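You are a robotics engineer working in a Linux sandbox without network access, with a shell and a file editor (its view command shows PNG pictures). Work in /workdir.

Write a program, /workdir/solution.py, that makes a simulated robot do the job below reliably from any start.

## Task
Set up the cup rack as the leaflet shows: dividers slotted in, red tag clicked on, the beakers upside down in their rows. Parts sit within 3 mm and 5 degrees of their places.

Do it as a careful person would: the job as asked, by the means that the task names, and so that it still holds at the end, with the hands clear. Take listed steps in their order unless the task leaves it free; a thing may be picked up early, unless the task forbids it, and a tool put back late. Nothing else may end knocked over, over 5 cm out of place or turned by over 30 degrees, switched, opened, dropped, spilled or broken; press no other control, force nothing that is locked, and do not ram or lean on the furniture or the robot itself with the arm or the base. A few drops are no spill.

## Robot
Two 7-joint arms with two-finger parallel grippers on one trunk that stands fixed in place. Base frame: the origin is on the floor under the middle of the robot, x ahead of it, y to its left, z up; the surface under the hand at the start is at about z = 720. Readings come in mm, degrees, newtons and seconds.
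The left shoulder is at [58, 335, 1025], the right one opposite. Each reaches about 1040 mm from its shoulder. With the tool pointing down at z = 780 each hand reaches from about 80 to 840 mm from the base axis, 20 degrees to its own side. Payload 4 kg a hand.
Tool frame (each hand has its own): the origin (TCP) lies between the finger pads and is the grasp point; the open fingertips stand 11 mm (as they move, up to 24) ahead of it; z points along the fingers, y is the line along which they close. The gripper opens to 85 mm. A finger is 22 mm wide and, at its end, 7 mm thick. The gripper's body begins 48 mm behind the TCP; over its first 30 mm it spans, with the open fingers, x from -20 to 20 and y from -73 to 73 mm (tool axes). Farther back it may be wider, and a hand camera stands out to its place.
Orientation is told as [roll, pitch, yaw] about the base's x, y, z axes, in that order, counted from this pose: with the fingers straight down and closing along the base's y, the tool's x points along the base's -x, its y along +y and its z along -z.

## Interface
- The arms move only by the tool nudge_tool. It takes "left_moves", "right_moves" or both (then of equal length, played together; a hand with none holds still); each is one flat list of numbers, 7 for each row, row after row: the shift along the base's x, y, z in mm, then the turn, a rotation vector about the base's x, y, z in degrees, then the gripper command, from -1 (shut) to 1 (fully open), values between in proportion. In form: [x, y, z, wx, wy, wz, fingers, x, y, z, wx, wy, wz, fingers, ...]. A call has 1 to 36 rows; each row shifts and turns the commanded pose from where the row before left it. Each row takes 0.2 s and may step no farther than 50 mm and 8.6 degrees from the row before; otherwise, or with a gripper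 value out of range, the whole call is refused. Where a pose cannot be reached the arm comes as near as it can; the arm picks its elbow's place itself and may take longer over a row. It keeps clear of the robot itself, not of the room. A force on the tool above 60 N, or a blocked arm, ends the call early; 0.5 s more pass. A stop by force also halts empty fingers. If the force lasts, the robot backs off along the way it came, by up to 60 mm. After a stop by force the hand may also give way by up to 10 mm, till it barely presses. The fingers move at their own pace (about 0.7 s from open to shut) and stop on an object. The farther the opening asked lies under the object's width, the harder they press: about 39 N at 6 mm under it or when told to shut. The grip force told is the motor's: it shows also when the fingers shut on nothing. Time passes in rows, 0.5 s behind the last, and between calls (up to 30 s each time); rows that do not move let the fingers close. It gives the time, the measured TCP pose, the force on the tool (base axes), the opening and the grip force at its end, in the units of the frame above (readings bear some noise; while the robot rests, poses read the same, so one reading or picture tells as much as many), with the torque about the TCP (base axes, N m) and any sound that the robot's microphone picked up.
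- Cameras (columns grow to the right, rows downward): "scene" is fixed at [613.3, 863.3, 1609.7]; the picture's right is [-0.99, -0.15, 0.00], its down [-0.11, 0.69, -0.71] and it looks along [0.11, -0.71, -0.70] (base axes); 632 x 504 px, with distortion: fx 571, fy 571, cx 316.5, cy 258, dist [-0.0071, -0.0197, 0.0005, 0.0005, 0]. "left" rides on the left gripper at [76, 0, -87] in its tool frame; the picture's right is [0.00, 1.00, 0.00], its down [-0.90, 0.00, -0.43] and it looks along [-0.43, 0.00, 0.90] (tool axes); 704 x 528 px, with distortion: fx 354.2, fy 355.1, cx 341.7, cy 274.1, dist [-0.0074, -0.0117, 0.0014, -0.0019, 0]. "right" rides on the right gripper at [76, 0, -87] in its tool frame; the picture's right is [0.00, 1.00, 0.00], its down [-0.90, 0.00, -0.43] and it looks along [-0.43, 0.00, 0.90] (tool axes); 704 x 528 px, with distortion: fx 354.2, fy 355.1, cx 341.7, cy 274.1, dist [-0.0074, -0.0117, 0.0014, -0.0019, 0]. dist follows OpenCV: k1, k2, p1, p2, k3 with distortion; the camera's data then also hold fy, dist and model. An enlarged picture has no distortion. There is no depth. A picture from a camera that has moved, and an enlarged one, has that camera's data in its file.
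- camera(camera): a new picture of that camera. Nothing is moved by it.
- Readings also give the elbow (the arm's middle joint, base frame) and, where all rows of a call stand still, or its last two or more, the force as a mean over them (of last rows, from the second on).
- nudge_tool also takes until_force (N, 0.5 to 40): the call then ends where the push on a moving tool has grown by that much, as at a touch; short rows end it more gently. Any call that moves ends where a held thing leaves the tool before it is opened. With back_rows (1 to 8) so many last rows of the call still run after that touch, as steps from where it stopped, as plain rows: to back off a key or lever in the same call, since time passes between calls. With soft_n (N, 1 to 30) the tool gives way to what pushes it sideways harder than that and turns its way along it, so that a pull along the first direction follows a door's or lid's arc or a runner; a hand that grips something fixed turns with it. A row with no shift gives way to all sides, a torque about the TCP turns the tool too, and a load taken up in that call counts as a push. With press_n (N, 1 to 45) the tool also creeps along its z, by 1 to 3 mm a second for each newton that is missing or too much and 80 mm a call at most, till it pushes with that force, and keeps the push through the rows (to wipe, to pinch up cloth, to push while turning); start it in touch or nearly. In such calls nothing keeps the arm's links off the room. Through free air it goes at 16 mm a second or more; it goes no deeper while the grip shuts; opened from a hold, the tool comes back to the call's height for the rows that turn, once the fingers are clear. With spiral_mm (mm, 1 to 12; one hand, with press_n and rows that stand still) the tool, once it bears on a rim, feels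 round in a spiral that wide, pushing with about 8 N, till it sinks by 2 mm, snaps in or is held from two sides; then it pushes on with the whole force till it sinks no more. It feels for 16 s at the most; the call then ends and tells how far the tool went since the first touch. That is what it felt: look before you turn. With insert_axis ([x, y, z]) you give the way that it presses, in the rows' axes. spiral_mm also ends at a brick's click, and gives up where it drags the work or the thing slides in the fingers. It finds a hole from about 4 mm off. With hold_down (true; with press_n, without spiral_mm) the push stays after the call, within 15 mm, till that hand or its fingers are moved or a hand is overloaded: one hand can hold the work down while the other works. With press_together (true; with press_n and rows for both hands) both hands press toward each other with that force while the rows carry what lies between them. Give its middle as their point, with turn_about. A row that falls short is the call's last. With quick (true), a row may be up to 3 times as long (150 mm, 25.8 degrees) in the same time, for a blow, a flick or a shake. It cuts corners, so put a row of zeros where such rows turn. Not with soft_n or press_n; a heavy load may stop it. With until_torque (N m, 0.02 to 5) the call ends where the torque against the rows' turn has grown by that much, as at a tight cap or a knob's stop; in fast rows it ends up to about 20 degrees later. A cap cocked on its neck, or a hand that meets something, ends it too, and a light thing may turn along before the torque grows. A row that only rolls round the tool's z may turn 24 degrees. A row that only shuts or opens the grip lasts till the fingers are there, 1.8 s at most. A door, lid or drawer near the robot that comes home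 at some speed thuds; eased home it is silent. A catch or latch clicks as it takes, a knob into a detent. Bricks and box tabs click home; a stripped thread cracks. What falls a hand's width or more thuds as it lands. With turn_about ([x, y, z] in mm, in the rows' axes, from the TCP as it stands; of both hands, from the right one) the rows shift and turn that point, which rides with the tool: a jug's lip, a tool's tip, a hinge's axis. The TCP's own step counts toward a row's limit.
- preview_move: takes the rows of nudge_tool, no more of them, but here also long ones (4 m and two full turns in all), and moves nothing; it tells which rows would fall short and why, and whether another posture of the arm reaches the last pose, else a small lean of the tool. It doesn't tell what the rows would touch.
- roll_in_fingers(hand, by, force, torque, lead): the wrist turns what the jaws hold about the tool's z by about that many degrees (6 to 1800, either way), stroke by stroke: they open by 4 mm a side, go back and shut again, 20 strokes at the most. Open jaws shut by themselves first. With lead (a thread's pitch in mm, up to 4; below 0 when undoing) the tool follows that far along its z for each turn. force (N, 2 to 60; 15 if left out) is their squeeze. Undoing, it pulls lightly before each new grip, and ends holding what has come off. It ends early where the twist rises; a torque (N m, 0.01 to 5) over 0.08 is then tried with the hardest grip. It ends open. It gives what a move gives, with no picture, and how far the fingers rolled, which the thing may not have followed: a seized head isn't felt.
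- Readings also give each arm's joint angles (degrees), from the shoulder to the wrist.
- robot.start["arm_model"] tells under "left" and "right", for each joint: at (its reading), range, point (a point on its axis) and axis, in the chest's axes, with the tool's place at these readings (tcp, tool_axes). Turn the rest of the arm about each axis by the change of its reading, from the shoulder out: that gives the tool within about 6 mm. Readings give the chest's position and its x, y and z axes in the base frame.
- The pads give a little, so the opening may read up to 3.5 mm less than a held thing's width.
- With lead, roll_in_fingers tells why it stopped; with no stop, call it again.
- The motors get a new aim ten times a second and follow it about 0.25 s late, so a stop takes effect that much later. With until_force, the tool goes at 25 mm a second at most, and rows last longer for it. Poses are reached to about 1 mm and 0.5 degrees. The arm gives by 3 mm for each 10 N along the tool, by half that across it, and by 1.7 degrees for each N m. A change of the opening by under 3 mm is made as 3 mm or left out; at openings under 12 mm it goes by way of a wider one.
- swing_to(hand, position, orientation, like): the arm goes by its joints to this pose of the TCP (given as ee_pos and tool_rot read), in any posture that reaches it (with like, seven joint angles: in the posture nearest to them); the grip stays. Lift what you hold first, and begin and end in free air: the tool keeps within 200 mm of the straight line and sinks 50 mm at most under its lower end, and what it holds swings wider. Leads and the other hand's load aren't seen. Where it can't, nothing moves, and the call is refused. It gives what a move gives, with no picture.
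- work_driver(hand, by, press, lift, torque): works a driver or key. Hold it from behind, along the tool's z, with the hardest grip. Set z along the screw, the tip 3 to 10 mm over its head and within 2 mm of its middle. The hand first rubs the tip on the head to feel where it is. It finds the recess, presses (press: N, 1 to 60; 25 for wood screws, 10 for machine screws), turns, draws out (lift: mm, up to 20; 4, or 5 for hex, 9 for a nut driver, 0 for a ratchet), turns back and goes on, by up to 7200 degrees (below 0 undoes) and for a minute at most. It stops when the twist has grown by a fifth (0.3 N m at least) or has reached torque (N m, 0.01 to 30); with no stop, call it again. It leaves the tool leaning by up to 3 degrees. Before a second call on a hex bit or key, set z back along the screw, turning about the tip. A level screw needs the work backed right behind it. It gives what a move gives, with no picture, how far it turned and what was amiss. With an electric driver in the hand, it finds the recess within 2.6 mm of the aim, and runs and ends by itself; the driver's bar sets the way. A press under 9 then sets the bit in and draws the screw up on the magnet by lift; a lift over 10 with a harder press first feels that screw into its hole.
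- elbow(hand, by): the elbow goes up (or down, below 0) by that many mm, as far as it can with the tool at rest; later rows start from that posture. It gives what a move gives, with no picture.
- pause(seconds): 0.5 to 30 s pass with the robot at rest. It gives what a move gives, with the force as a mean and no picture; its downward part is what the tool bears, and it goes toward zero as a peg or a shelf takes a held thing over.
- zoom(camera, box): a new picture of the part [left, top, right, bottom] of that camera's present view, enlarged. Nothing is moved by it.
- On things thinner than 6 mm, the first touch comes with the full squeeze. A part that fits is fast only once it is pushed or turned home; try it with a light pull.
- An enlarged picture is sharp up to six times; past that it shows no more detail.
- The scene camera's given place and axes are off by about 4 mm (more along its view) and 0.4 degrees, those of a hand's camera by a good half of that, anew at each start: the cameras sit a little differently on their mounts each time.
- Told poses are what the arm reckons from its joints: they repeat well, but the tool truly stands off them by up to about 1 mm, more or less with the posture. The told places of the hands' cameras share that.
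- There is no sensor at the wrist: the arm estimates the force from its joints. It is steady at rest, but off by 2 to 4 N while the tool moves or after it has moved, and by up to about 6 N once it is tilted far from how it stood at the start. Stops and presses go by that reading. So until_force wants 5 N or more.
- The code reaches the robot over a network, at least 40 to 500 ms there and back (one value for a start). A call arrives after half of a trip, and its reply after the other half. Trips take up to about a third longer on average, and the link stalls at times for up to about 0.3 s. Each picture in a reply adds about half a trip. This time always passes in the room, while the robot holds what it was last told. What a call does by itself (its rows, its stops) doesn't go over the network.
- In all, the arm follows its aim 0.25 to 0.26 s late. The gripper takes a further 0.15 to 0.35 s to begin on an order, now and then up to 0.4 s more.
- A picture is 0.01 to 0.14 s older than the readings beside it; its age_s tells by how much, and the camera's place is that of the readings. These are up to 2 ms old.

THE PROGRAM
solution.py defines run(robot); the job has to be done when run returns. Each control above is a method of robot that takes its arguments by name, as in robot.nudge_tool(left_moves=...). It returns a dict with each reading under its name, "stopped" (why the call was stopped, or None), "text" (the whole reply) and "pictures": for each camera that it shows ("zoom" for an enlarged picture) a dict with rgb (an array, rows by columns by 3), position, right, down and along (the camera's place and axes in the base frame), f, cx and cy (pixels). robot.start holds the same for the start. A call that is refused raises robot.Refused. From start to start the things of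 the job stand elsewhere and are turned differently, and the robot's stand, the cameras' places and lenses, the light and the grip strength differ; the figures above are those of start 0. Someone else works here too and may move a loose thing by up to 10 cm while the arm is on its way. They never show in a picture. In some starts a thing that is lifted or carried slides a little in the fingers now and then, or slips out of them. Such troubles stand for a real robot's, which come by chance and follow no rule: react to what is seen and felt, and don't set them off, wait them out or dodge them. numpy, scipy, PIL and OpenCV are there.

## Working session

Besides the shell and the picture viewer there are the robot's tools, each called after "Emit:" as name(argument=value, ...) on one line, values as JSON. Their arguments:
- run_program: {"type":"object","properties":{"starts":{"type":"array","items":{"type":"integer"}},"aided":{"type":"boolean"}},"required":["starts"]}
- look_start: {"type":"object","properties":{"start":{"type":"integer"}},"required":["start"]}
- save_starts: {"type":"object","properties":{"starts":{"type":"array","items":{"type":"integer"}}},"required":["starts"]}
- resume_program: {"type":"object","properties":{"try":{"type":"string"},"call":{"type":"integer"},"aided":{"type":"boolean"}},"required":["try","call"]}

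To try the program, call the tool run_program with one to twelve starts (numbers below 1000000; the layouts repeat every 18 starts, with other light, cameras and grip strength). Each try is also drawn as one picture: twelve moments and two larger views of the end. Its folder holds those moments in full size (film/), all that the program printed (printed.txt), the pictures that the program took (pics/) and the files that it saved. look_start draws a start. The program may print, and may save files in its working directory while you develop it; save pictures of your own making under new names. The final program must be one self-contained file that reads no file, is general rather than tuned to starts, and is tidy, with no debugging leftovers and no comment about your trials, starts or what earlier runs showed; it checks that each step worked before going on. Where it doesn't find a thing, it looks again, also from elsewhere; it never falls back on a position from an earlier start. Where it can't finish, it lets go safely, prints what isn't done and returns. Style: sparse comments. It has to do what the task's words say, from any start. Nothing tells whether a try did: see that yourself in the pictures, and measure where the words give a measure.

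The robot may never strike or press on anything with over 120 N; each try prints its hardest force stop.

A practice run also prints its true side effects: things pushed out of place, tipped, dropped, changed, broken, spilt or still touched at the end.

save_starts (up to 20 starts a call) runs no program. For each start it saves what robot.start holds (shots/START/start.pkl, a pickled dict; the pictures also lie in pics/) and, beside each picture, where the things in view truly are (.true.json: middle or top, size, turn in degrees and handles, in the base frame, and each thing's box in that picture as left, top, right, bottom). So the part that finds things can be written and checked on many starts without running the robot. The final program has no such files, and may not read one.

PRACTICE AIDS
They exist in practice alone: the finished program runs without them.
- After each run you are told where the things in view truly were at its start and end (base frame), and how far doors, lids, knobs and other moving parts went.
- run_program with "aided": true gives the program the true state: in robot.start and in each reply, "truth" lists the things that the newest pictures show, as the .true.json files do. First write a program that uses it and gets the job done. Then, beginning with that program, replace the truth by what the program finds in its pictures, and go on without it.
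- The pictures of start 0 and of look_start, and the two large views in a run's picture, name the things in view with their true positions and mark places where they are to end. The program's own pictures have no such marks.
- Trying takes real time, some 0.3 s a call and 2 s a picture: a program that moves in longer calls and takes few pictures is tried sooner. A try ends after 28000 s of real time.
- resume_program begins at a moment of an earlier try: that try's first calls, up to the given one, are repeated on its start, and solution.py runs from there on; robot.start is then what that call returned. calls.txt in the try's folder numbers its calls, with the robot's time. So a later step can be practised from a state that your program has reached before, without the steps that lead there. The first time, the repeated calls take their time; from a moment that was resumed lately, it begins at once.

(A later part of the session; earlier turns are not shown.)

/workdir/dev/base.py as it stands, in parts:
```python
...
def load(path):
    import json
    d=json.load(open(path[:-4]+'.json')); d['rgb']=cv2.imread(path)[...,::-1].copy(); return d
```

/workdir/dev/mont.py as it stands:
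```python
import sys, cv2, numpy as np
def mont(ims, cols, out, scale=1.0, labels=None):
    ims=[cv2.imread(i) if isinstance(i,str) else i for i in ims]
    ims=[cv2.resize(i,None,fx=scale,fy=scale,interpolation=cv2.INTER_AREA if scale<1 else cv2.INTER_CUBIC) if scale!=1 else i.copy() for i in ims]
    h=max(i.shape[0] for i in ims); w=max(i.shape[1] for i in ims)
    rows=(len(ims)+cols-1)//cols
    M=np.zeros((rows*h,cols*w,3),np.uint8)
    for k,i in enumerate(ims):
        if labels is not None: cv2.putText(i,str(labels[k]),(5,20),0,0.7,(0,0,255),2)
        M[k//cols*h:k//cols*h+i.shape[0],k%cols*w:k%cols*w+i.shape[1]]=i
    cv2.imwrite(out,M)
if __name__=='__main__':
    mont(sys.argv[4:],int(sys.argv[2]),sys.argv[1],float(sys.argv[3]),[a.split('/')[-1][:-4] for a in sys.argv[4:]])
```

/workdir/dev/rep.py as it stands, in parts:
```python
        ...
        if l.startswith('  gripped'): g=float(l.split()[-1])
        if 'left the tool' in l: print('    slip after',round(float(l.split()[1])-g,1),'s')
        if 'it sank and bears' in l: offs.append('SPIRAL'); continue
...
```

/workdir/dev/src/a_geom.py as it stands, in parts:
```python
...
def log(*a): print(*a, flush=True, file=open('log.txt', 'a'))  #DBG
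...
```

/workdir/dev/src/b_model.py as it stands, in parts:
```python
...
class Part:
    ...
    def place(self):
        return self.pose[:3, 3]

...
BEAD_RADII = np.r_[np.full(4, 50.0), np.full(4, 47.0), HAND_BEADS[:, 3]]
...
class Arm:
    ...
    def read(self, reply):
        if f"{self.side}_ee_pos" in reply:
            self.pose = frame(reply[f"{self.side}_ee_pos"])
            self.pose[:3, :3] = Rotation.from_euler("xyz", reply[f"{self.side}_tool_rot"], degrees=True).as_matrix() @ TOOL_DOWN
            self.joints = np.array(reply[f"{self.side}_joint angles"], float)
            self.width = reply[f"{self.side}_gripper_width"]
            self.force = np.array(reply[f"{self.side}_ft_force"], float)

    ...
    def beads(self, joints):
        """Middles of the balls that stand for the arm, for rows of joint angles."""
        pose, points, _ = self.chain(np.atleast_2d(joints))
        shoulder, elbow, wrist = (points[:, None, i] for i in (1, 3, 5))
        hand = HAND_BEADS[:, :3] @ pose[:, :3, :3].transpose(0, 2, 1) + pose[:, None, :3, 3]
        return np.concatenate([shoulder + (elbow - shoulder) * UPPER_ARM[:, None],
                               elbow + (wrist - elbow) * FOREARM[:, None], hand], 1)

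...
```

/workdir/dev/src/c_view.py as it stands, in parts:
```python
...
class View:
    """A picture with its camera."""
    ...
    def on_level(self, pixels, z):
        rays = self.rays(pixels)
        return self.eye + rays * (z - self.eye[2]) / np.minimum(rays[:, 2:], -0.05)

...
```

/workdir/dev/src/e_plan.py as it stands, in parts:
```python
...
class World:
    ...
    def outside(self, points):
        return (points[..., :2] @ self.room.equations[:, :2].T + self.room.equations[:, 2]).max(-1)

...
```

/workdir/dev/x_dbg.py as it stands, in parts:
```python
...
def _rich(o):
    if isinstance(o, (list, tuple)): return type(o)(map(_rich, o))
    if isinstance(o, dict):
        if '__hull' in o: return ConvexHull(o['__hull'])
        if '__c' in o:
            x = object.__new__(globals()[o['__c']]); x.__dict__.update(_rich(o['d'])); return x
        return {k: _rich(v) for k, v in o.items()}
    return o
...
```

```bash
cd /workdir; python3 - <<'E'
s=open('dev/rep.py').read()
s=s.replace("    offs=[]\n","    offs=[]; g=0\n").replace("if 'left the tool' in l: print","if 'left the tool' in l and l.startswith('  #'): print")
open('dev/rep.py','w').write(s)
E
python3 dev/rep.py 019_start4 019_start7 019_start10 019_start15 | cut -c1-260
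```

```text
== 019_start10   #407 720.4 m
      held [-0.02, 0.01, 1.97] ypr [0.07, -3.29, -0.0] share 1.00
    TROUBLE front long divider: the rack is no longer where it was
    TROUBLE front long divider: the rack is no longer where it was
    TRUE 1.3 0.5 69.2 68.6 1.7 0.7 1.4 0.5 1.2 0.8 0.3 1.0
    bl0.5/z-0.0 SPIRAL SPIRAL fl0.1/z0.1 rs0.4/z0.3(0.77) ms1.1/z0.8 ls0.7/z0.6(0.74) rt0.2/z1.2 b0.5 b0.9 b1.4 b1.3 g1.0 g0.9 g0.8 g0.6 w1.2 w0.7 w0.5 w0.7
== 019_start15   #162 309.9 m
      held [3.54, 0.64, -3.13] ypr [-0.24, -0.85, 0.21] share 0.99
      #139 256.6 move right 19 rows to [ 467.3 -602.2  899.2] off [-64.1 -44.6  35.7] 52.59 w 85.3 F [ 1.1  1.7 -0.6]   stopped in row 14 (right hand): the arm was blocked (upper arm on something outside)
    TROUBLE red tag: the right hand did not arrive (stopped in row 14 (right hand): the arm was blocked (upper arm on something outside); the commanded pose is now the measured one)
      #158 305.6 move right 11 rows to [ 419.4 -609.4  898.4] off [12.7 15.6 15.1] 7.25 w 85.3 F [ 2.4  1.3 -0.4]   stopped in row 11 (right hand): the arm was blocked (upper arm on something outside); th
    TROUBLE red tag: the right hand did not arrive (stopped in row 11 (right hand): the arm was blocked (upper arm on something outside); the commanded pose is now the measured one)
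    TROUBLE red tag: swing_to was refused: it found no way there; nothing moved
    TROUBLE red tag: swing_to was refused: it found no way there; nothing moved
    TROUBLE red tag: swing_to was refused: it found no way there; nothing moved
    TROUBLE red tag: swing_to was refused: it found no way there; nothing moved
    bl0.3/z0.6(0.74) fl0.5/z0.2(0.68) rs2.8/z-3.6 ms0.3/z0.8 SPIRAL ls0.2/z-0.4
    ['  File "solution.py", line 1586, in complete', '    raise Trouble(f"the {seat.name} could not be put in")', '<run_path>.Trouble: the red tag could not be put in']
== 019_start4   #193 301.8 m
    slip after 1.5 s
      #54 88.6 move left 3 rows to [755.7 249.9 792.8] off [0.4 0.6 2. ] 0.15 w 0.0 F [ 0.7 -0.6 -0.1]   stopped in row 3 (left hand): the held thing left the tool; the commanded pose is now the measured 
    slip after 3.4 s
      #90 137.4 move left 12 rows to [719.6  33.8 837.7] off [ 30.  185.5  -1.1] 0.29 w 0.0 F [ 0.4 -0.6  0.9]   stopped in row 4 (left hand): the held thing left the tool; the commanded pose is now the m
      held [-0.49, 1.2, -8.07] ypr [0.13, 0.61, 0.12] share 0.56
      held [0.37, 0.47, -5.27] ypr [-0.09, -0.05, 0.52] share 0.95
    slip after 5.2 s
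      #155 229.2 move left 35 rows to [575.4 125.3 845. ] off [ 12.1 112.9  -0.4] 101.28 w 20.0 F [ 0.  -0.4 -0.1]   stopped in row 18 (left hand): the held thing left the tool; the commanded pose is now 
    TROUBLE red tag: it is no longer where it was
    TROUBLE red tag: it is no longer where it was
    TROUBLE red tag: it is no longer where it was
    TROUBLE red tag: it is no longer where it was
    TROUBLE red tag: it is no longer where it was
    bl0.8/z0.0(0.69) fl0.7/z-0.4(0.71) rs0.8/z-0.5 ms0.3/z0.4 ls0.0/z0.4
    ['  File "solution.py", line 1586, in complete', '    raise Trouble(f"the {seat.name} could not be put in")', '<run_path>.Trouble: the red tag could not be put in']
== 019_start7   #440 784.4 m
      held [2.19, 0.06, -5.7] ypr [0.44, 3.98, 0.17] share 0.97
      #136 238.8 move right 18 rows to [ 387.9 -586.7  901.9] off [ -5.2 -17.6  24.4] 40.74 w 85.0 F [-0.3 -1.4 -1.6]   stopped in row 15 (right hand): the arm was blocked (upper arm on something outside)
    TROUBLE red tag: the right hand did not arrive (stopped in row 15 (right hand): the arm was blocked (upper arm on something outside); the commanded pose is now the measured one)
      #154 281.0 move right 12 rows to [ 386.8 -587.4  904. ] off [11.   8.6 12.3] 4.81 w 85.0 F [-1.1 -2.9  0.1]   stopped in row 12 (right hand): the arm was blocked (upper arm on something outside); th
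    TROUBLE red tag: the right hand did not arrive (stopped in row 12 (right hand): the arm was blocked (upper arm on something outside); the commanded pose is now the measured one)
      #172 324.0 move right 13 rows to [ 337.4 -573.2  902.1] off [4.2 2.  8. ] 1.78 w 85.0 F [ 0.  -1.8 -1.5]   stopped in row 13 (right hand): the arm was blocked (upper arm on something outside); the c
    TROUBLE red tag: the right hand did not arrive (stopped in row 13 (right hand): the arm was blocked (upper arm on something outside); the commanded pose is now the measured one)
      #192 371.9 move right 12 rows to [ 388.9 -584.6  901.7] off [7.6 5.8 3.8] 4.27 w 85.0 F [-1.7 -1.3 -0.3]   stopped in row 12 (right hand): the arm was blocked; the commanded pose is now the measured
    TROUBLE red tag: the right hand did not arrive (stopped in row 12 (right hand): the arm was blocked; the commanded pose is now the measured one)
      #210 418.2 move right 12 rows to [ 388.7 -584.5  901.4] off [3.7 2.3 6.3] 1.15 w 85.0 F [-1.  -0.4  0.3]   stopped in row 12 (right hand): the arm was blocked; the commanded pose is now the measured
    TROUBLE red tag: the right hand did not arrive (stopped in row 12 (right hand): the arm was blocked; the commanded pose is now the measured one)
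      held [-2.11, 2.4, -13.0] ypr [0.0, -0.0, -0.0] share 1.00
    TRUE 0.5 68.6 68.2 0.9 0.9 0.1 1.3 0.6 1.0 1.1 1.1 0.8
    bl0.3/z0.4(0.76) fl0.9/z0.3(0.75) rs0.3/z0.4(0.79) ms0.7/z0.5 ls0.7/z0.4 rt0.1/z1.1 b1.3 b1.7 b1.7 b0.6 g0.5 g0.9 g1.5 g0.4 w1.6 w1.3 w1.4 w0.6
```

```bash
cd /workdir; ls runs/019_start15 runs/019_start15/pics | head -100; grep -n "#13[0-9] \|#14[0-9] \|side view\|tag" runs/019_start15/log.txt | cut -c1-330 | tail -40
```

```text
runs/019_start15:
calls.txt
film
film.png
fit_003.jpg
fit_008.jpg
fit_010.jpg
fit_019.jpg
fit_020.jpg
fit_029.jpg
fit_030.jpg
fit_033.jpg
fit_042.jpg
fit_043.jpg
fit_052.jpg
fit_053.jpg
fit_055.jpg
fit_061.jpg
fit_062.jpg
fit_071.jpg
fit_072.jpg
fit_074.jpg
fit_080.jpg
fit_081.jpg
fit_090.jpg
fit_091.jpg
fit_093.jpg
fit_101.jpg
fit_102.jpg
fit_111.jpg
fit_112.jpg
fit_114.jpg
fit_116.jpg
fit_128.jpg
fit_133.jpg
fit_147.jpg
fit_149.jpg
fit_151.jpg
log.txt
pics
printed.txt
solution.py
state_008.pkl
state_030.pkl
state_053.pkl
state_072.pkl
state_091.pkl
state_112.pkl

runs/019_start15/pics:
000_left.json
000_left.png
000_right.json
000_right.png
000_scene.json
000_scene.png
001_scene.json
001_scene.png
003_right.json
003_right.png
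004_scene.json
004_scene.png
006_right.json
006_right.png
009_right.json
009_right.png
011_right.json
011_right.png
023_right.json
023_right.png
024_zoom.json
024_zoom.png
035_right.json
035_right.png
036_zoom.json
036_zoom.png
040_right.json
040_right.png
051_right.json
051_right.png
052_zoom.json
052_zoom.png
063_right.json
063_right.png
064_zoom.json
064_zoom.png
067_right.json
067_right.png
074_right.json
074_right.png
075_zoom.json
075_zoom.png
086_right.json
086_right.png
087_zoom.json
087_zoom.png
090_right.json
090_right.png
097_right.json
097_right.png
20:  side view (array([ 473.1, -363.4,  877.2]), np.float64(4.1)) now False 3.7
49:  side view (array([ 436.1, -200.9,  885.8]), np.float64(4.1)) now False 4.9
75:  side view None now True 8.3
100:  side view None now True 11.0
127:  side view None now True 12.7
145:  flat tag [422.78, -363.05, 725.99] ypr [85.59, -0.0, 90.0] 1.0
147:tag [422.78, -363.05, 725.99] ypr [-4.41, -0.0, 90.0] mouth 85.58611633941196
154:take tag right cost 24.4 [422.78, -363.05, 725.99] ypr [-4.41, -0.0, 90.0] -> [422.8, -362.93, 725.99] ypr [-4.6, -0.0, 90.0] share 1.00
167:  flat tag [420.64, -361.8, 725.99] ypr [14.58, -0.0, 90.0] 0.9923076923076923
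169:tag [420.64, -361.8, 725.99] ypr [-165.42, 0.0, 90.0] mouth -75.41958057299524
176:  #130 234.7 move left 1 rows to [ 436.1 -200.9  891.9] off [-0.3 -0.5 -1.7] 0.33 w 39.3 F [ 0.  -2.8 -0.7] q [ 77.  45.  14. 117. -30. -42.   1.]   
178:  #132 239.3 move left 2 rows to [ 416.9 -347.4  846.6] off [-0.2 -0.  -0.2] 0.46 w 39.3 F [ 0.4 -1.1  0.9] q [ 46.  54. -21.  80.  10.   8.  14.]   
179:take tag left cost 19.0 [420.64, -361.8, 725.99] ypr [-165.42, 0.0, 90.0] -> [421.04, -363.11, 726.03] ypr [-164.77, 0.0, 90.0] share 1.00
180:  #134 240.5 move left 2 rows to [ 417.1 -348.8  776.7] off [-0.   0.5  0.5] 0.60 w 39.3 F [-0.1 -0.5  2.1] q [ 47.  61. -19.  80.  11.   1.  14.]   
181:  #135 242.3 move left 6 rows to [ 417.1 -348.8  746.7] off [-0.   0.4  0.4] 0.52 w 39.3 F [0.2 0.  2.8] q [ 48.  64. -18.  80.  11.  -2.  14.] {'until_force': 8}  
182:  #136 243.7 move left 1 rows to [ 417.1 -348.8  746.7] off [-0.1  0.6  0.3] 0.52 w 30.0 F [0.3 0.  2.9] q [ 48.  64. -18.  80.  11.  -2.  14.]   
184:  #137 244.9 move left 3 rows to [ 417.1 -348.8  761.7] off [-0.3  0.9  0.2] 0.55 w 30.0 F [ 0.3 -0.5  0. ] q [ 48.  62. -18.  80.  11.  -1.  14.]   
185:  #138 251.9 move left 32 rows to [ 402.5 -427.3  845.7] off [ 0.2 -0.6 -0.8] 0.49 w 30.0 F [-0.9  0.   1.5] q [69. 61. -9. 65. 74. 27. 95.]   
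186:  side view (array([ 467.3, -602.2,  899.2]), np.float64(9.6)) now False 5.5
187:  #139 256.6 move right 19 rows to [ 467.3 -602.2  899.2] off [-64.1 -44.6  35.7] 52.59 w 85.3 F [ 1.1  1.7 -0.6] q [-85.  42. -33.  88. -17.  67.  93.]  stopped in row 14 (right hand): the arm was blocked (upper arm on something outside); the commanded pose is now the measured one 
188:TROUBLE red tag: the right hand did not arrive (stopped in row 14 (right hand): the arm was blocked (upper arm on something outside); the commanded pose is now the measured one)
189:  #140 263.5 move left 31 rows to [ 417.  -348.2  846.7] off [-0.6 -1.3 -1.7] 0.65 w 30.0 F [-0.3 -0.1  0.8] q [ 47.  54. -19.  80.  10.   8.  13.]   
190:  #141 267.1 move left 3 rows to [ 417.  -348.2  772. ] off [-0.2 -1.3 -1.5] 0.65 w 30.0 F [ 1.3 -0.5  1.1] q [ 48.  61. -18.  80.  11.   0.  14.] {'until_force': 10}  
191:  #142 268.9 move left 6 rows to [ 417.  -348.2  745. ] off [-0.1 -2.4  2.3] 0.76 w 30.0 F [-0.2  0.3  5.8] q [ 48.  64. -18.  80.  11.  -2.  14.] {'until_force': 7}  
192:  #143 270.3 move left 1 rows to [ 417.  -348.2  745. ] off [-0.1 -2.2  2.1] 0.68 w 39.3 F [0.  0.8 1.9] q [ 48.  64. -18.  80.  11.  -2.  14.]   
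193:  #144 271.5 move left 3 rows to [ 417.  -348.2  775. ] off [-0.5 -0.9 -1.1] 0.73 w 39.3 F [ 0.  0. -1.] q [ 48.  61. -18.  80.  11.  -0.  14.]   
194:  #145 272.7 move left 2 rows to [ 417.  -348.2  846.7] off [-0.4 -1.3 -1.6] 0.46 w 39.3 F [-0.5 -1.1 -0.2] q [ 47.  54. -20.  80.  10.   8.  13.]   
195:  #146 276.1 move right 7 rows to [ 520.  -442.3  985.8] off [-1.3 -0.7 -1.5] 0.22 w 85.3 F [0.1 0.7 0.9] q [ -8.  16.   7. 102.  -3.  48.   4.]   
197:  #148 278.8 move left 4 rows to [ 361.  -258.2  809.9] off [-0.5 -0.8 -1.9] 0.53 w 85.3 F [-0.4 -0.3  0.9] q [ 63.  46.   1. 101.   0.  -5.  -0.]   
198:  flat tag [421.28, -365.64, 725.99] ypr [15.55, -0.0, 90.0] 0.9923076923076923
200:tag [421.28, -365.64, 725.99] ypr [-164.45, 0.0, 90.0] mouth -74.44731636984896
207:take tag left cost 10.7 [421.28, -365.64, 725.99] ypr [-164.45, 0.0, 90.0] -> [421.93, -365.56, 726.03] ypr [-165.11, 0.0, 90.0] share 1.00
214:  side view (array([ 419.4, -609.4,  898.4]), np.float64(7.5)) now False 9.2
216:TROUBLE red tag: the right hand did not arrive (stopped in row 11 (right hand): the arm was blocked (upper arm on something outside); the commanded pose is now the measured one)
218:TROUBLE red tag: swing_to was refused: it found no way there; nothing moved
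220:TROUBLE red tag: swing_to was refused: it found no way there; nothing moved
222:TROUBLE red tag: swing_to was refused: it found no way there; nothing moved
224:TROUBLE red tag: swing_to was refused: it found no way there; nothing moved
```

View /workdir/runs/019_start15/film.png

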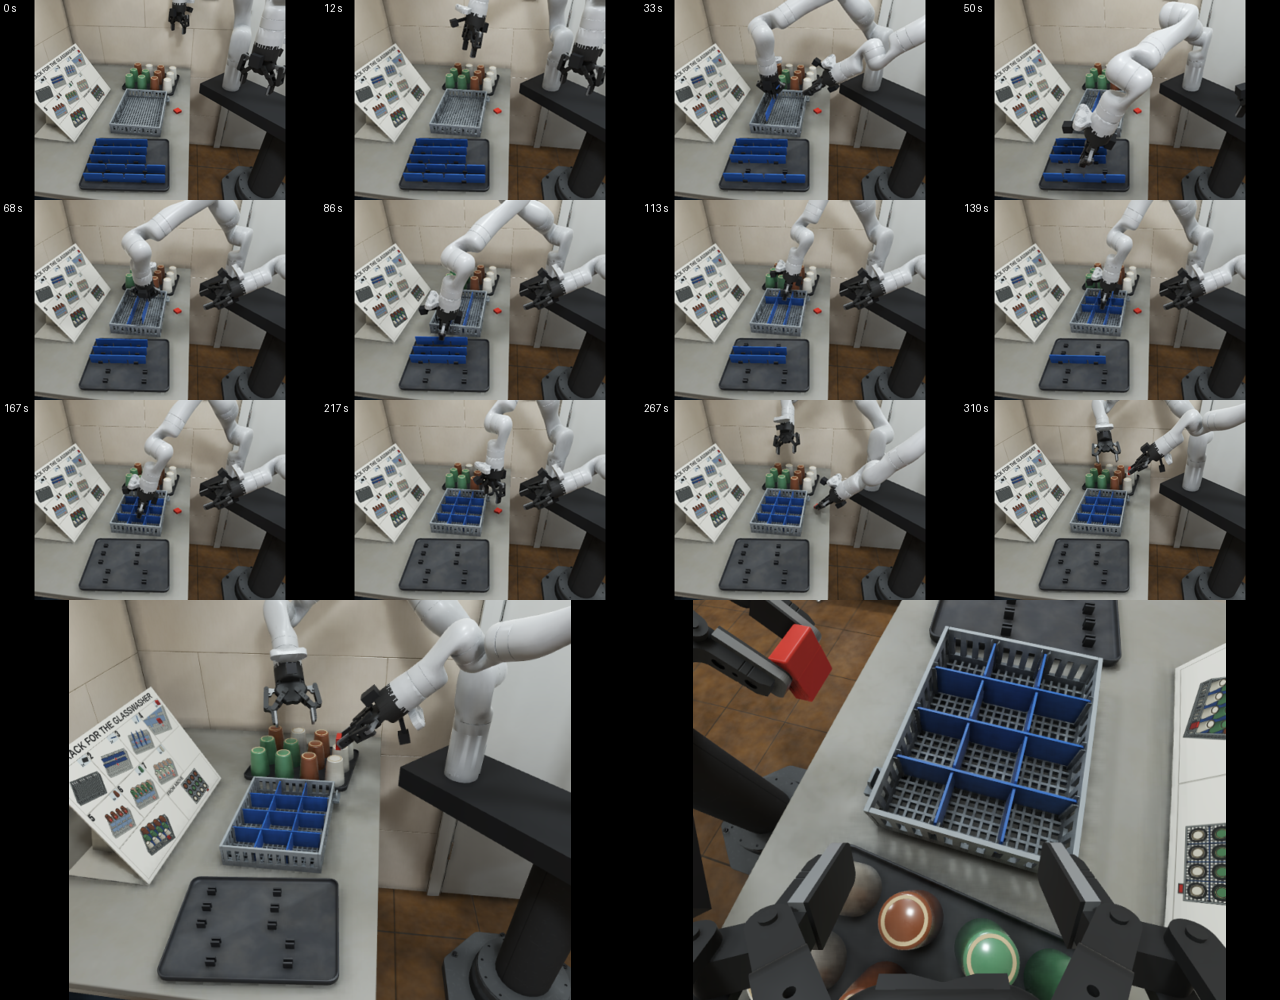

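```bash
cd /workdir; cat runs/019_start15/pics/000_scene.json; echo; sed -n 1,19p runs/019_start15/log.txt | cut -c1-260; ls runs/019_start15/film; ls shots | head -30
```

```text
{"position": [992.0, 240.8, 1352.8], "right": [-0.7877, 0.6161, 0.0], "down": [0.3541, 0.4527, -0.8183], "along": [-0.5042, -0.6446, -0.5747], "f": 531.7, "cx": 316.5, "cy": 258.0, "fy": 531.7, "dist": [-0.0071, -0.0197, 0.0005, 0.0005, 0], "model": "radial", "age_s": 0.085}
  camera error left [-3.6  0.1 -0.8] [-3.6  0.1 -0.8]
  camera error right [-3.4  1.8 -3.2] [-3.4  1.8 -3.2]
  #2 4.6 move right 18 rows to [ 401.4 -641.5 1036.7] off [0.8 0.6 0.5] 0.14 w 85.3 F [-0.3  0.1  0.5] q [-48.  12.  -6.  96.   2.  57.  -1.]   
noted [('brown', 275, -685, 764), ('brown', 333, -639, 765), ('brown', 366, -800, 763), ('brown', 391, -593, 765), ('green', 379, -696, 765), ('green', 424, -753, 764), ('green', 436, -650, 764), ('green', 482, -707, 764), ('white', 229, -628, 762), ('white', 
  #5 9.2 move right 12 rows to [ 744.6 -246.4 1024.7] off [ 0.2 -1.9  1.6] 0.37 w 85.3 F [2.  0.8 1.2] q [ -1.  47. -23.  44.  18.  77.  -7.]   
noted [('long', 799, -208, 747), ('long', 823, -179, 747), ('short', 775, -292, 747), ('short', 801, -261, 747), ('short', 750, -322, 747)]
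  #7 12.4 move right 7 rows to [ 522.2 -447.6 1030.7] off [0.8 1.1 0.6] 0.22 w 85.3 F [1.3 0.1 0.4] q [-31.  16. -22.  94.   8.  57.  -6.]   
rack [572.56, -451.7, 719.43] ypr [-134.93, 0.09, -0.1]
CHECKPOINT 8
  #9 17.3 move right 11 rows to [ 793.7 -203.9  847.3] off [ 0.4 -0.2  1.1] 0.34 w 20.4 F [-0.1 -0.5  0.3] q [ 14.  66.  -3.  33.  16.  72. -58.]   
take long right cost 3.0 [798.63, -207.95, 747.0] ypr [-39.49, 0.0, 0.0] -> [799.18, -207.83, 747.0] ypr [-39.48, 0.0, 0.0] share 1.00
  #11 18.3 move right 1 rows to [ 794.3 -203.8  807.7] off [1.5 0.5 6.2] 0.72 w 20.4 F [-0.5  1.2  2.7] q [ 14.  68.  -2.  36.  16.  68. -59.]   
  #12 19.3 move right 2 rows to [ 794.3 -203.8  807.7] off [-1.1 -0.6 -4.6] 0.79 w 20.4 F [-1.6  0.4  0.2] q [ 14.  69.  -2.  35.  15.  69. -58.]   
  #13 21.1 move right 6 rows to [ 794.3 -203.8  777.7] off [-0.8 -1.  -5.1] 0.71 w 20.4 F [ 0.2  0.4 -1. ] q [ 14.  71.  -2.  36.  15.  66. -59.] {'until_force': 8}  
  #14 22.1 move right 2 rows to [ 794.3 -203.8  777.7] off [-0.4  0.5  1. ] 0.31 w 20.4 F [ 0.6 -0.3 -0.4] q [ 14.  70.  -2.  37.  15.  65. -60.] {'until_force': 8}  
  #15 23.2 move right 1 rows to [ 794.3 -203.8  777.7] off [-0.5  0.1 -0.1] 0.22 w 3.1 F [-0.8 -0.5 -1.2] q [ 14.  70.  -2.  37.  15.  65. -60.]   
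  gripped at 23.2
  #16 24.5 move right 3 rows to [ 794.3 -203.8  792.7] off [-1.   0.6  0.6] 0.31 w 2.7 F [ 2.6  0.8 -0.7] q [ 14.  69.  -2.  37.  15.  66. -60.]   
  #17 28.7 move right 18 rows to [ 601.5 -471.7  837.7] off [-1.1  0.2  0.3] 0.38 w 2.7 F [-0.5  0.5 -0.5] q [  -1.   51.   15.   68.    0.   70. -124.]   
00_0s.png
01_12s.png
02_33s.png
03_50s.png
04_68s.png
05_86s.png
06_113s.png
07_139s.png
08_167s.png
09_217s.png
10_267s.png
11_310s.png
0
1
10
11
12
13
14
15
16
17
2
3
4
5
6
7
8
9
```

```bash
cd /workdir; cat > dev/t1.py <<'E'
exec(open('/workdir/dev/lib.py').read())
exec(open('/workdir/dev/x_dbg.py').read().split('def checkpoint')[0])
import re
for run,st in (('019_start15','state_112'),('019_start7',None)):
    fs=sorted(glob.glob(f'runs/{run}/state_*.pkl'))
    job=_rich(pickle.load(open(fs[5],'rb')))
    w=job.world; arm=job.arms[1]
    n=w.rack[:3,0]
    print(run,'rack',w.rack[:3,3],'n',n,'hull reach',(w.room.points[:,:2]@n[:2]).max(),'beakers',max(p.place@n for p in w.loose))
    for l in open(f'runs/{run}/log.txt'):
        if l.startswith('  #') and 'blocked' in l:
            q=np.array([float(x) for x in re.search(r'q \[(.*?)\]',l).group(1).split()])
            b=arm.beads(q)[0]
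            print(q,'elbow',b[3],'out',(w.outside(b)+BEAD_RADII).round()[:9],'along n',(b@n+BEAD_RADII).round()[:9])
E
python3 dev/t1.py; grep -n "139\b" runs/019_start15/calls.txt | cut -c1-300
```

```text
019_start15 rack [ 570.4 -454.1  719.1] n [-0.7 -0.7  0. ] hull reach 453.90638175152714 beakers 306.7615289762543
[-85.  42. -33.  88. -17.  67.  93.] elbow [  77.8 -608.3 1339.9] out [ -48.  -30.  -16.   -1.  -32.  -31.  -26.  -21. -193.] along n [309. 354. 390. 426. 422. 420. 418. 416. 202.]
[-79.  49. -34.  84. -18.  73. 120.] elbow [ 113.7 -640.5 1303.6] out [ -56.  -44.  -34.  -24.  -43.  -47.  -51.  -55. -204.] along n [308. 353. 388. 424. 410. 399. 389. 378. 142.]
019_start7 rack [ 582.7 -445.4  719.1] n [-0.7 -0.7  0. ] hull reach 397.9206780060886 beakers 279.2722942185865
[-90.  38. -35. 100. -22.  60. 105.] elbow [  53.6 -586.  1358.4] out [ -29.    3.   28.   54.   31.   11.    2.    0. -224.] along n [305. 350. 385. 421. 413. 408. 403. 398. 173.]
[-79.  50. -32.  84. -16.  81. 128.] elbow [ 115.  -645.4 1297.7] out [ -37.  -12.    9.   29.    2.   -6.  -11.  -17. -246.] along n [304. 348. 383. 418. 405. 395. 384. 374. 146.]
[-79.  49. -30.  86. -11.  85. 138.] elbow [ 114.2 -640.7 1303.1] out [ -38.  -13.    8.   28.    1.   -5.   -9.  -14. -224.] along n [303. 346. 381. 415. 404. 395. 387. 379. 176.]
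[-80.  52. -33.  84. -16.  80. 129.] elbow [ 111.1 -655.4 1286.4] out [ -34.   -7.   15.   38.   11.    2.   -4.  -11. -244.] along n [307. 354. 390. 427. 413. 402. 391. 380. 145.]
[-77.  53. -30.  81. -16.  84. 132.] elbow [ 129.3 -656.8 1280.4] out [ -39.  -16.    3.   22.    1.   -5.  -10.  -15. -245.] along n [303. 346. 381. 415. 403. 394. 384. 375. 147.]
86:86 139.3 s nudge_tool
139:139 256.6 s nudge_tool
```

View /workdir/runs/019_start15/pics/000_scene.png

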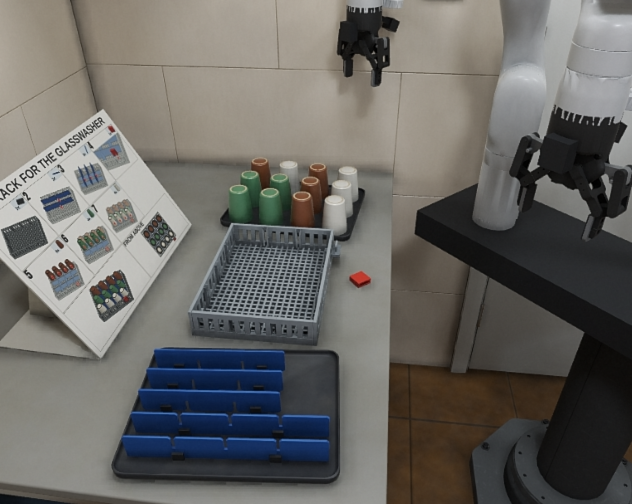

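```bash
cd /workdir; cat > dev/t1.py <<'E'
exec(open('/workdir/dev/lib.py').read())
exec(open('/workdir/dev/x_dbg.py').read().split('def checkpoint')[0])
v=View(load('runs/019_start15/pics/000_scene.png'))
n=np.array([-.7071,-.7071,0])
for px in ([393,171],[300,166],[200,163],[392,250],[386,450]):
    p=v.on_level([px],720)[0]; print(px,p,p@n, p@np.array([.7071,-.7071,0]))
p=v.on_level([[392,362],[450,367]],0); print(p,p@n)
job=_rich(pickle.load(open('runs/019_start15/state_008.pkl','rb')))
w=job.world
P=w.room.points[w.room.vertices]; print(np.c_[P,P@n[:2]])
print(job.stores)
E
python3 dev/t1.py; python3 dev/mont.py /tmp/m.png 6 0.45 $(for k in 0 1 2 3 4 5 6 7 8 9 10 11 12 13 14 15 16 17; do ls shots/$k/pics/*scene.png; done)
```

```text
[393, 171] [  22.2 -663.8  720. ] 453.6790640650979 485.0172499717211
[300, 166] [ 201.4 -843.6  720. ] 454.0602053614376 738.9450285802712
[200, 163] [  408.8 -1030.9   720. ] 439.836904639116 1018.0151413837391
[392, 250] [ 292.9 -393.7  720. ] 71.29896742333864 485.4842330567687
[386, 450] [643.6 -50.3 720. ] -419.5446673230948 490.67061455804696
[[ -14.6 -621.9    0. ]
 [-154.7 -482.5    0. ]] [450.  450.6]
[[ -61.3  333.9 -192.8]
 [ -69.6 -332.8  284.5]
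 [ -52.9 -395.3  316.9]
 [  50.2 -684.2  448.3]
 [  69.3 -712.   454.5]
 [  86.9 -729.6  454.5]
 [ 303.5 -908.   427.4]
 [ 366.  -924.7  395. ]
 [ 428.5 -908.   339. ]
 [ 544.1 -815.2  191.7]
 [ 589.8 -769.5  127. ]
 [ 905.5 -423.7 -340.7]
 [ 955.8 -362.6 -419.4]
 [1004.9 -301.8 -497.2]
 [1021.7 -239.3 -553.2]
 [1004.9 -176.8 -585.6]
 [ 959.2 -131.  -585.6]
 [ 811.8   -9.5 -567.3]
 [ 126.2  442.2 -401.9]
 [  63.7  458.9 -369.5]
 [   1.2  442.2 -313.5]
 [ -44.6  396.4 -248.8]]
{('brown', 'green', 'white'): array([ 355.5, -667.7,  770. ]), ('long', 'short'): array([ 789.5, -252.3,  758. ])}
```

View /tmp/m.png

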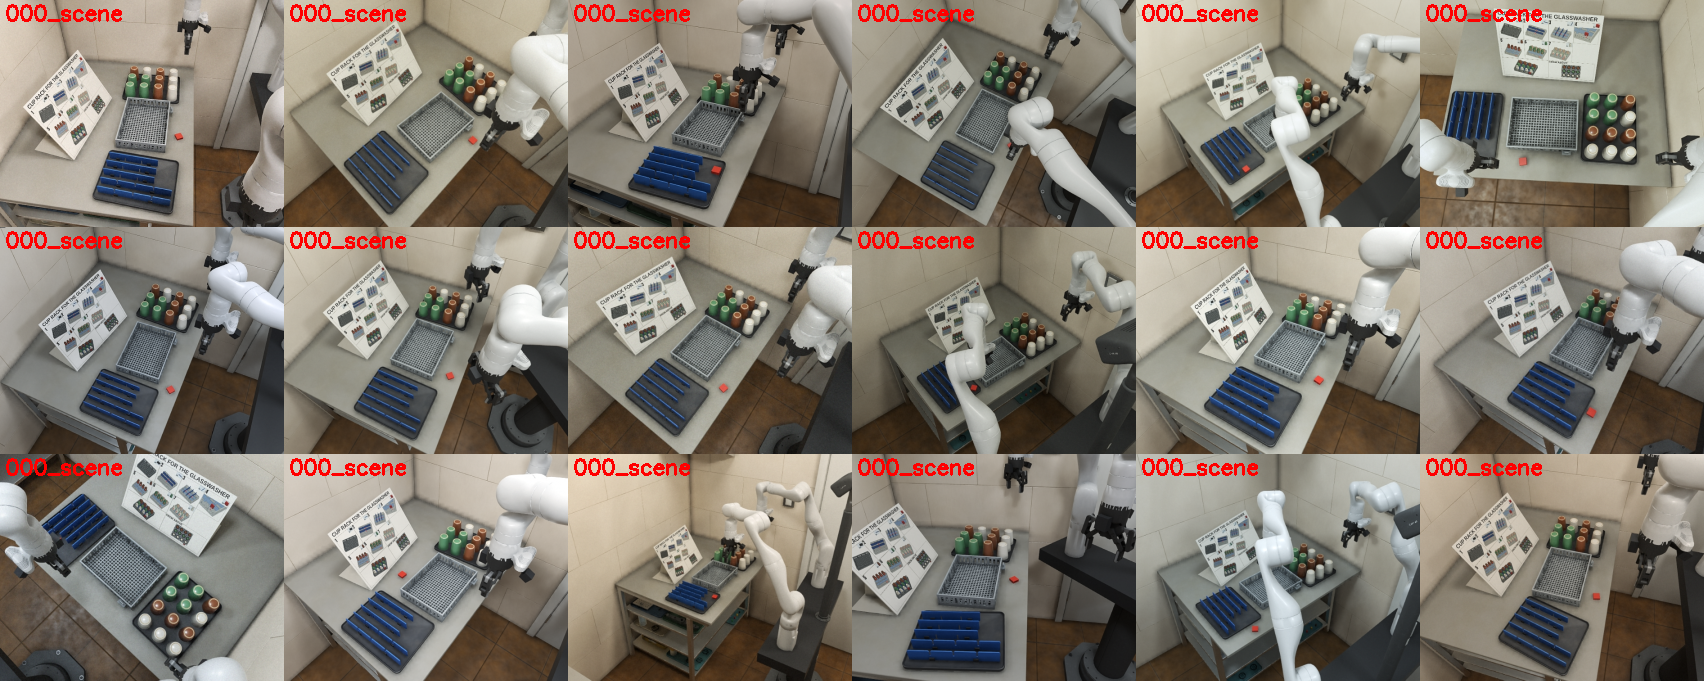

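```bash
cd /workdir; awk '/#150 /,/#175 /' runs/019_start4/log.txt | sed 's/q \[[^]]*\]//' | cut -c1-220; echo; awk '/#32 /,/#62 /' runs/019_start10/log.txt | sed 's/q \[[^]]*\]//' | cut -c1-240; ls runs/019_start4/fit_1[5-7]*
```

```text
  #32 54.4 move left 1 rows to [718.  232.  806.2] off [ 1.3 -1.   1.1] 0.11 w 19.8 F [ 0.8 -1.7  0.6]    
  #33 56.3 move left 6 rows to [718.  232.  776.2] off [ 1.2 -0.8  0.7] 0.05 w 19.8 F [ 0.8 -1.3  1.7]  {'until_force': 8}  
  #34 57.8 move left 1 rows to [718.  232.  776.2] off [ 1.2 -0.8  0.6] 0.05 w 2.9 F [ 0.8 -1.3  1.8]    
  gripped at 57.8
  #35 59.2 move left 3 rows to [718.  232.  791.2] off [ 0.9 -0.7  0.6] 0.05 w 2.9 F [ 1.1 -0.1 -1.5]    
  #36 64.3 move left 18 rows to [ 690.8 -104.2  836.2] off [ 1.8 -0.1  2.3] 0.29 w 2.9 F [ 1.1 -2.1  0.9]    
  side view (array([469. , -60.6, 942.2]), np.float64(5.2)) now False 11.0
  #37 68.0 move right 10 rows to [469.  -60.6 942.2] off [ 0.8  2.3 -1.3] 0.29 w 85.1 F [ 1.8 -5.1  0.2]    
  rack [725.16, -115.14, 718.19] ypr [-90.07, -0.14, -0.22] share 0.82
  rack [727.35, -113.49, 718.79] ypr [-90.17, -0.2, 0.24] share 0.36
  held [-0.0, -1.23, 0.79] ypr [-0.08, -0.56, 0.04] share 1.00
  #40 70.1 move left 2 rows to [ 691.1 -106.2  827.1] off [1.5 0.5 1.9] 0.24 w 2.9 F [ 1.8 -0.4  1.6]    
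  #41 71.8 move left 1 rows to [ 689.9 -106.5  827.1] off [ 1.5 -0.8  0.6] 0.20 w 2.9 F [ 1.7 -0.8  0.3]    
  #42 73.4 move left 11 rows to [ 689.9 -106.5  773.1] off [ 1.3 -0.1 47.5] 0.37 w 2.9 F [ 2.2 -0.9  0.7]  {'until_force': 8} stopped in row 4 (left hand): the force on the tool changed by as much as was asked; the commanded pose now lies o
  #43 93.0 move left 1 rows to [ 691.2 -106.6  820.6] off [  1.3   1.9 -19.4] 1.86 w 3.2 F [-0.4  1.3  8.2]  {'press_n': 12, 'spiral_mm': 3, 'insert_axis': [0.0, 0.0, -1.0]}  
  #44 103.9 move left 1 rows to [ 692.5 -104.7  801.2] off [ -0.4   1.9 -21.7] 7.66 w 3.2 F [ 0.6 -0.2  3.7]  {'press_n': 12, 'spiral_mm': 3, 'insert_axis': [0.0, 0.0, -1.0]} stopped in row 1 (left hand): it sank and bears again, or is held
  height 4.4284325760380625
  #45 105.2 move left 3 rows to [ 692.1 -102.8  767.1] off [ 0.3  0.  12.3] 0.00 w 3.2 F [-5.8  4.  17.2]  {'until_force': 18}  
  #46 107.4 move left 7 rows to [ 692.1 -102.8  836.2] off [-0.1  0.2 -0.5] 0.10 w 2.9 F [ 1.8 -2.8  0.7]    
  side view None now True 3.7
  rack [725.85, -112.24, 718.18] ypr [-90.49, -0.14, -0.02] share 0.74
  rack [728.35, -110.81, 718.52] ypr [-90.58, -0.19, 0.29] share 0.37
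  held [-0.02, 0.01, 1.97] ypr [0.07, -3.29, -0.0] share 1.00
  #49 110.1 move left 2 rows to [ 691.6 -104.5  825.4] off [ 0.3 -0.2  1.3] 0.24 w 2.9 F [1.1 0.4 0.9]    
  #50 112.5 move left 11 rows to [ 691.6 -104.5  771.4] off [ 1.8  0.  30.4] 0.52 w 2.9 F [ 1.1 -0.1  2.5]  {'until_force': 8} stopped in row 8 (left hand): the force on the tool changed by as much as was asked; the commanded pose now lies 
  #51 119.2 move left 1 rows to [ 693.4 -104.5  801.8] off [ 7.   6.4 -0.6] 1.60 w 3.2 F [ 2.3 -0.9  7.3]  {'press_n': 12, 'spiral_mm': 3, 'insert_axis': [0.0, 0.0, -1.0]}  
  #52 136.2 move left 1 rows to [700.4 -98.1 801.2] off [-0.8 -2.1  0.6] 1.09 w 2.9 F [3.3 3.3 8.4]  {'press_n': 12, 'spiral_mm': 3, 'insert_axis': [0.0, 0.0, -1.0]}  
  height 28.372764963395298
  #53 137.7 move left 4 rows to [ 699.6 -100.2  836.2] off [-5.3 -3.1 -7.4] 0.68 w 2.9 F [ 1.3 -1.1 -0.9]    
  #54 138.9 move left 2 rows to [ 699.6 -100.2  836.2] off [1.2 0.2 0.2] 0.23 w 2.9 F [ 2.1 -1.7  0.2]    
  side view None now True 3.6
  rack [728.05, -113.66, 719.06] ypr [-90.33, -0.03, -0.37] share 0.15
TROUBLE front long divider: the rack is no longer where it was
  #56 145.7 move left 24 rows to [721.1 232.1 833.3] off [0.8 0.4 0.2] 0.09 w 2.9 F [ 0.4 -0.2 -0.1]    
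  #57 147.9 move left 2 rows to [721.1 232.1 798.3] off [2.  0.3 4.2] 0.28 w 2.9 F [0.2 1.3 7. ]  {'until_force': 10}  
  #58 149.0 move left 1 rows to [721.1 232.1 798.3] off [-1.2 -0.3 -3.7] 0.17 w 2.9 F [ 1.2 -0.4 -1.5]  {'until_force': 10}  
  #59 150.6 move left 6 rows to [721.1 232.1 771.3] off [-0.4 -0.7 15.4] 0.17 w 2.9 F [ 0.7 -1.2 -0.6]  {'until_force': 7} stopped in row 4 (left hand): the force on the tool changed by as much as was asked; the commanded pose now lies on t
  #60 152.1 move left 1 rows to [720.7 231.4 786.7] off [-0.4  1.2  0.4] 0.14 w 19.8 F [ 0.2 -0.9  1.3]    
  #61 153.4 move left 3 rows to [720.7 231.4 816.7] off [-1.   1.  -0.1] 0.10 w 19.8 F [ 1.5 -0.8  1.8]    
  #62 154.4 move left 1 rows to [720.7 231.4 847.8] off [-1.1  1.1 -0.3] 0.00 w 19.8 F [ 0.1 -1.   0.7]    
runs/019_start4/fit_150.jpg
runs/019_start4/fit_160.jpg
runs/019_start4/fit_162.jpg
runs/019_start4/fit_167.jpg
runs/019_start4/fit_169.jpg
runs/019_start4/fit_171.jpg
runs/019_start4/fit_173.jpg
runs/019_start4/fit_175.jpg
runs/019_start4/fit_177.jpg
runs/019_start4/fit_179.jpg
```

```bash
cd /workdir; sed -n 1,32p runs/019_start10/log.txt | sed 's/q \[[^]]*\]//' | cut -c1-200; cd runs/019_start10; python3 ../../dev/mont.py /tmp/m.png 2 1.0 fit_038.jpg fit_039.jpg fit_047.jpg fit_048.jpg
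```

```text
  camera error left [1.8 0.  0.5] [1.8 0.  0.5]
  camera error right [-1.3 -2.7  0.5] [-1.3 -2.7  0.5]
  #2 6.0 move right 23 rows to [ 748.2 -354.5 1036.7] off [ 0.5  1.5 -0.8] 0.15 w 85.1 F [ 1.1 -1.6 -0.5]    
noted [('brown', 692, -481, 763), ('brown', 692, -407, 765), ('brown', 692, -333, 765), ('brown', 838, -482, 763), ('green', 765, -407, 764), ('green', 765, -334, 764), ('green', 837, -407, 764), ('gr
  #5 12.1 move left 21 rows to [ 709.4  195.  1024.7] off [ 0.9 -0.8 -0.1] 0.32 w 85.1 F [ 1.5 -0.7  0. ]    
noted [('long', 730, 231, 747), ('long', 731, 269, 747), ('short', 765, 152, 747), ('short', 764, 112, 747), ('short', 765, 191, 747)]
  #7 14.6 move right 6 rows to [ 690.6 -124.7 1030.7] off [ 0.8  0.1 -0.3] 0.45 w 85.1 F [ 2.  -3.3  0.2]    
rack [727.73, -117.44, 718.43] ypr [-90.05, -0.17, 0.19]
CHECKPOINT 8
  #9 18.1 move left 5 rows to [648.4 269.7 847.4] off [ 0.3 -1.   0.9] 0.22 w 20.5 F [ 1.4 -1.   0.3]    
take long left cost 9.2 [731.44, 268.8, 747.0] ypr [-0.61, 0.0, 0.0] -> [730.11, 269.86, 746.95] ypr [-0.73, 0.0, -0.0] share 1.00
  #11 19.5 move left 1 rows to [647.1 270.9 804. ] off [ 0.4 -1.9  0.5] 0.22 w 20.5 F [-0.1 -0.1  1.7]    
  #12 21.5 move left 6 rows to [647.1 270.9 774. ] off [ 0.2 -1.6  0.4] 0.19 w 20.5 F [ 1.  -1.6  3.9]  {'until_force': 8}  
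  #13 23.0 move left 1 rows to [647.1 270.9 774. ] off [ 1.  -0.9  0.6] 0.22 w 3.2 F [ 1.4 -1.8  1.7]    
  gripped at 23.0
  #14 24.4 move left 3 rows to [647.1 270.9 789. ] off [ 0.5 -1.2  0.2] 0.19 w 2.9 F [-0.1 -1.8 -1.9]    
  #15 28.9 move left 18 rows to [762.1 -34.3 833.8] off [ 0.9 -1.4  0.5] 0.18 w 2.9 F [ 0.7 -1.4  2.3]    
  side view (array([ 597.2, -110.8,  876.5]), np.float64(7.3)) now True 12.2
  #16 32.0 move right 5 rows to [ 597.2 -110.8  876.5] off [ 0.6  1.3 -0.1] 0.09 w 85.1 F [ 0.7 -3.9  2.9]    
  rack [725.19, -115.57, 718.75] ypr [-90.06, -0.14, -0.02] share 0.74
  rack [727.67, -118.54, 719.43] ypr [-90.09, -0.01, 0.04] share 0.84
  held [0.02, -1.16, -1.85] ypr [0.12, -0.25, 0.12] share 0.99
  #19 34.2 move left 2 rows to [760.  -33.5 829.1] off [ 0.9 -1.7  0.8] 0.37 w 2.9 F [ 0.8 -1.1  0.3]    
  #20 35.1 move left 1 rows to [759.3 -32.2 829.1] off [ 1.3 -0.9  0.4] 0.30 w 2.9 F [ 1.4 -2.4  0.6]    
  #21 38.2 move left 11 rows to [759.3 -32.2 775.1] off [ 0.8 -1.2  1.6] 0.25 w 2.9 F [1.5 0.2 4.6]  {'until_force': 8}  
  height -0.40309611662337375
  #22 39.4 move left 2 rows to [759.3 -32.2 769.1] off [ 1.1 -1.2  7.6] 0.34 w 2.9 F [-1.3  1.9 11.8]  {'until_force': 18}  
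  #23 40.5 move left 2 rows to [759.3 -32.2 775.2] off [ 1.1 -1.2  1.5] 0.38 w 2.9 F [1.1 0.5 5.3]    
  #24 41.9 move left 1 rows to [759.3 -32.2 775.2] off [ 0.2 -1.6  0.4] 0.39 w 19.8 F [2.1 0.  1.7]    
  #25 43.2 move left 3 rows to [759.3 -32.2 805.2] off [ 0.2 -1.1  0.4] 0.25 w 19.8 F [ 1.6 -2.   0.3]    
  #26 44.2 move left 1 rows to [754.  -30.7 847.6] off [ 0.  -1.  -0.6] 0.30 w 19.8 F [ 1.4 -0.3 -0.6]    
  rack [725.02, -114.79, 718.48] ypr [-90.05, -0.19, -0.26] share 0.87
```

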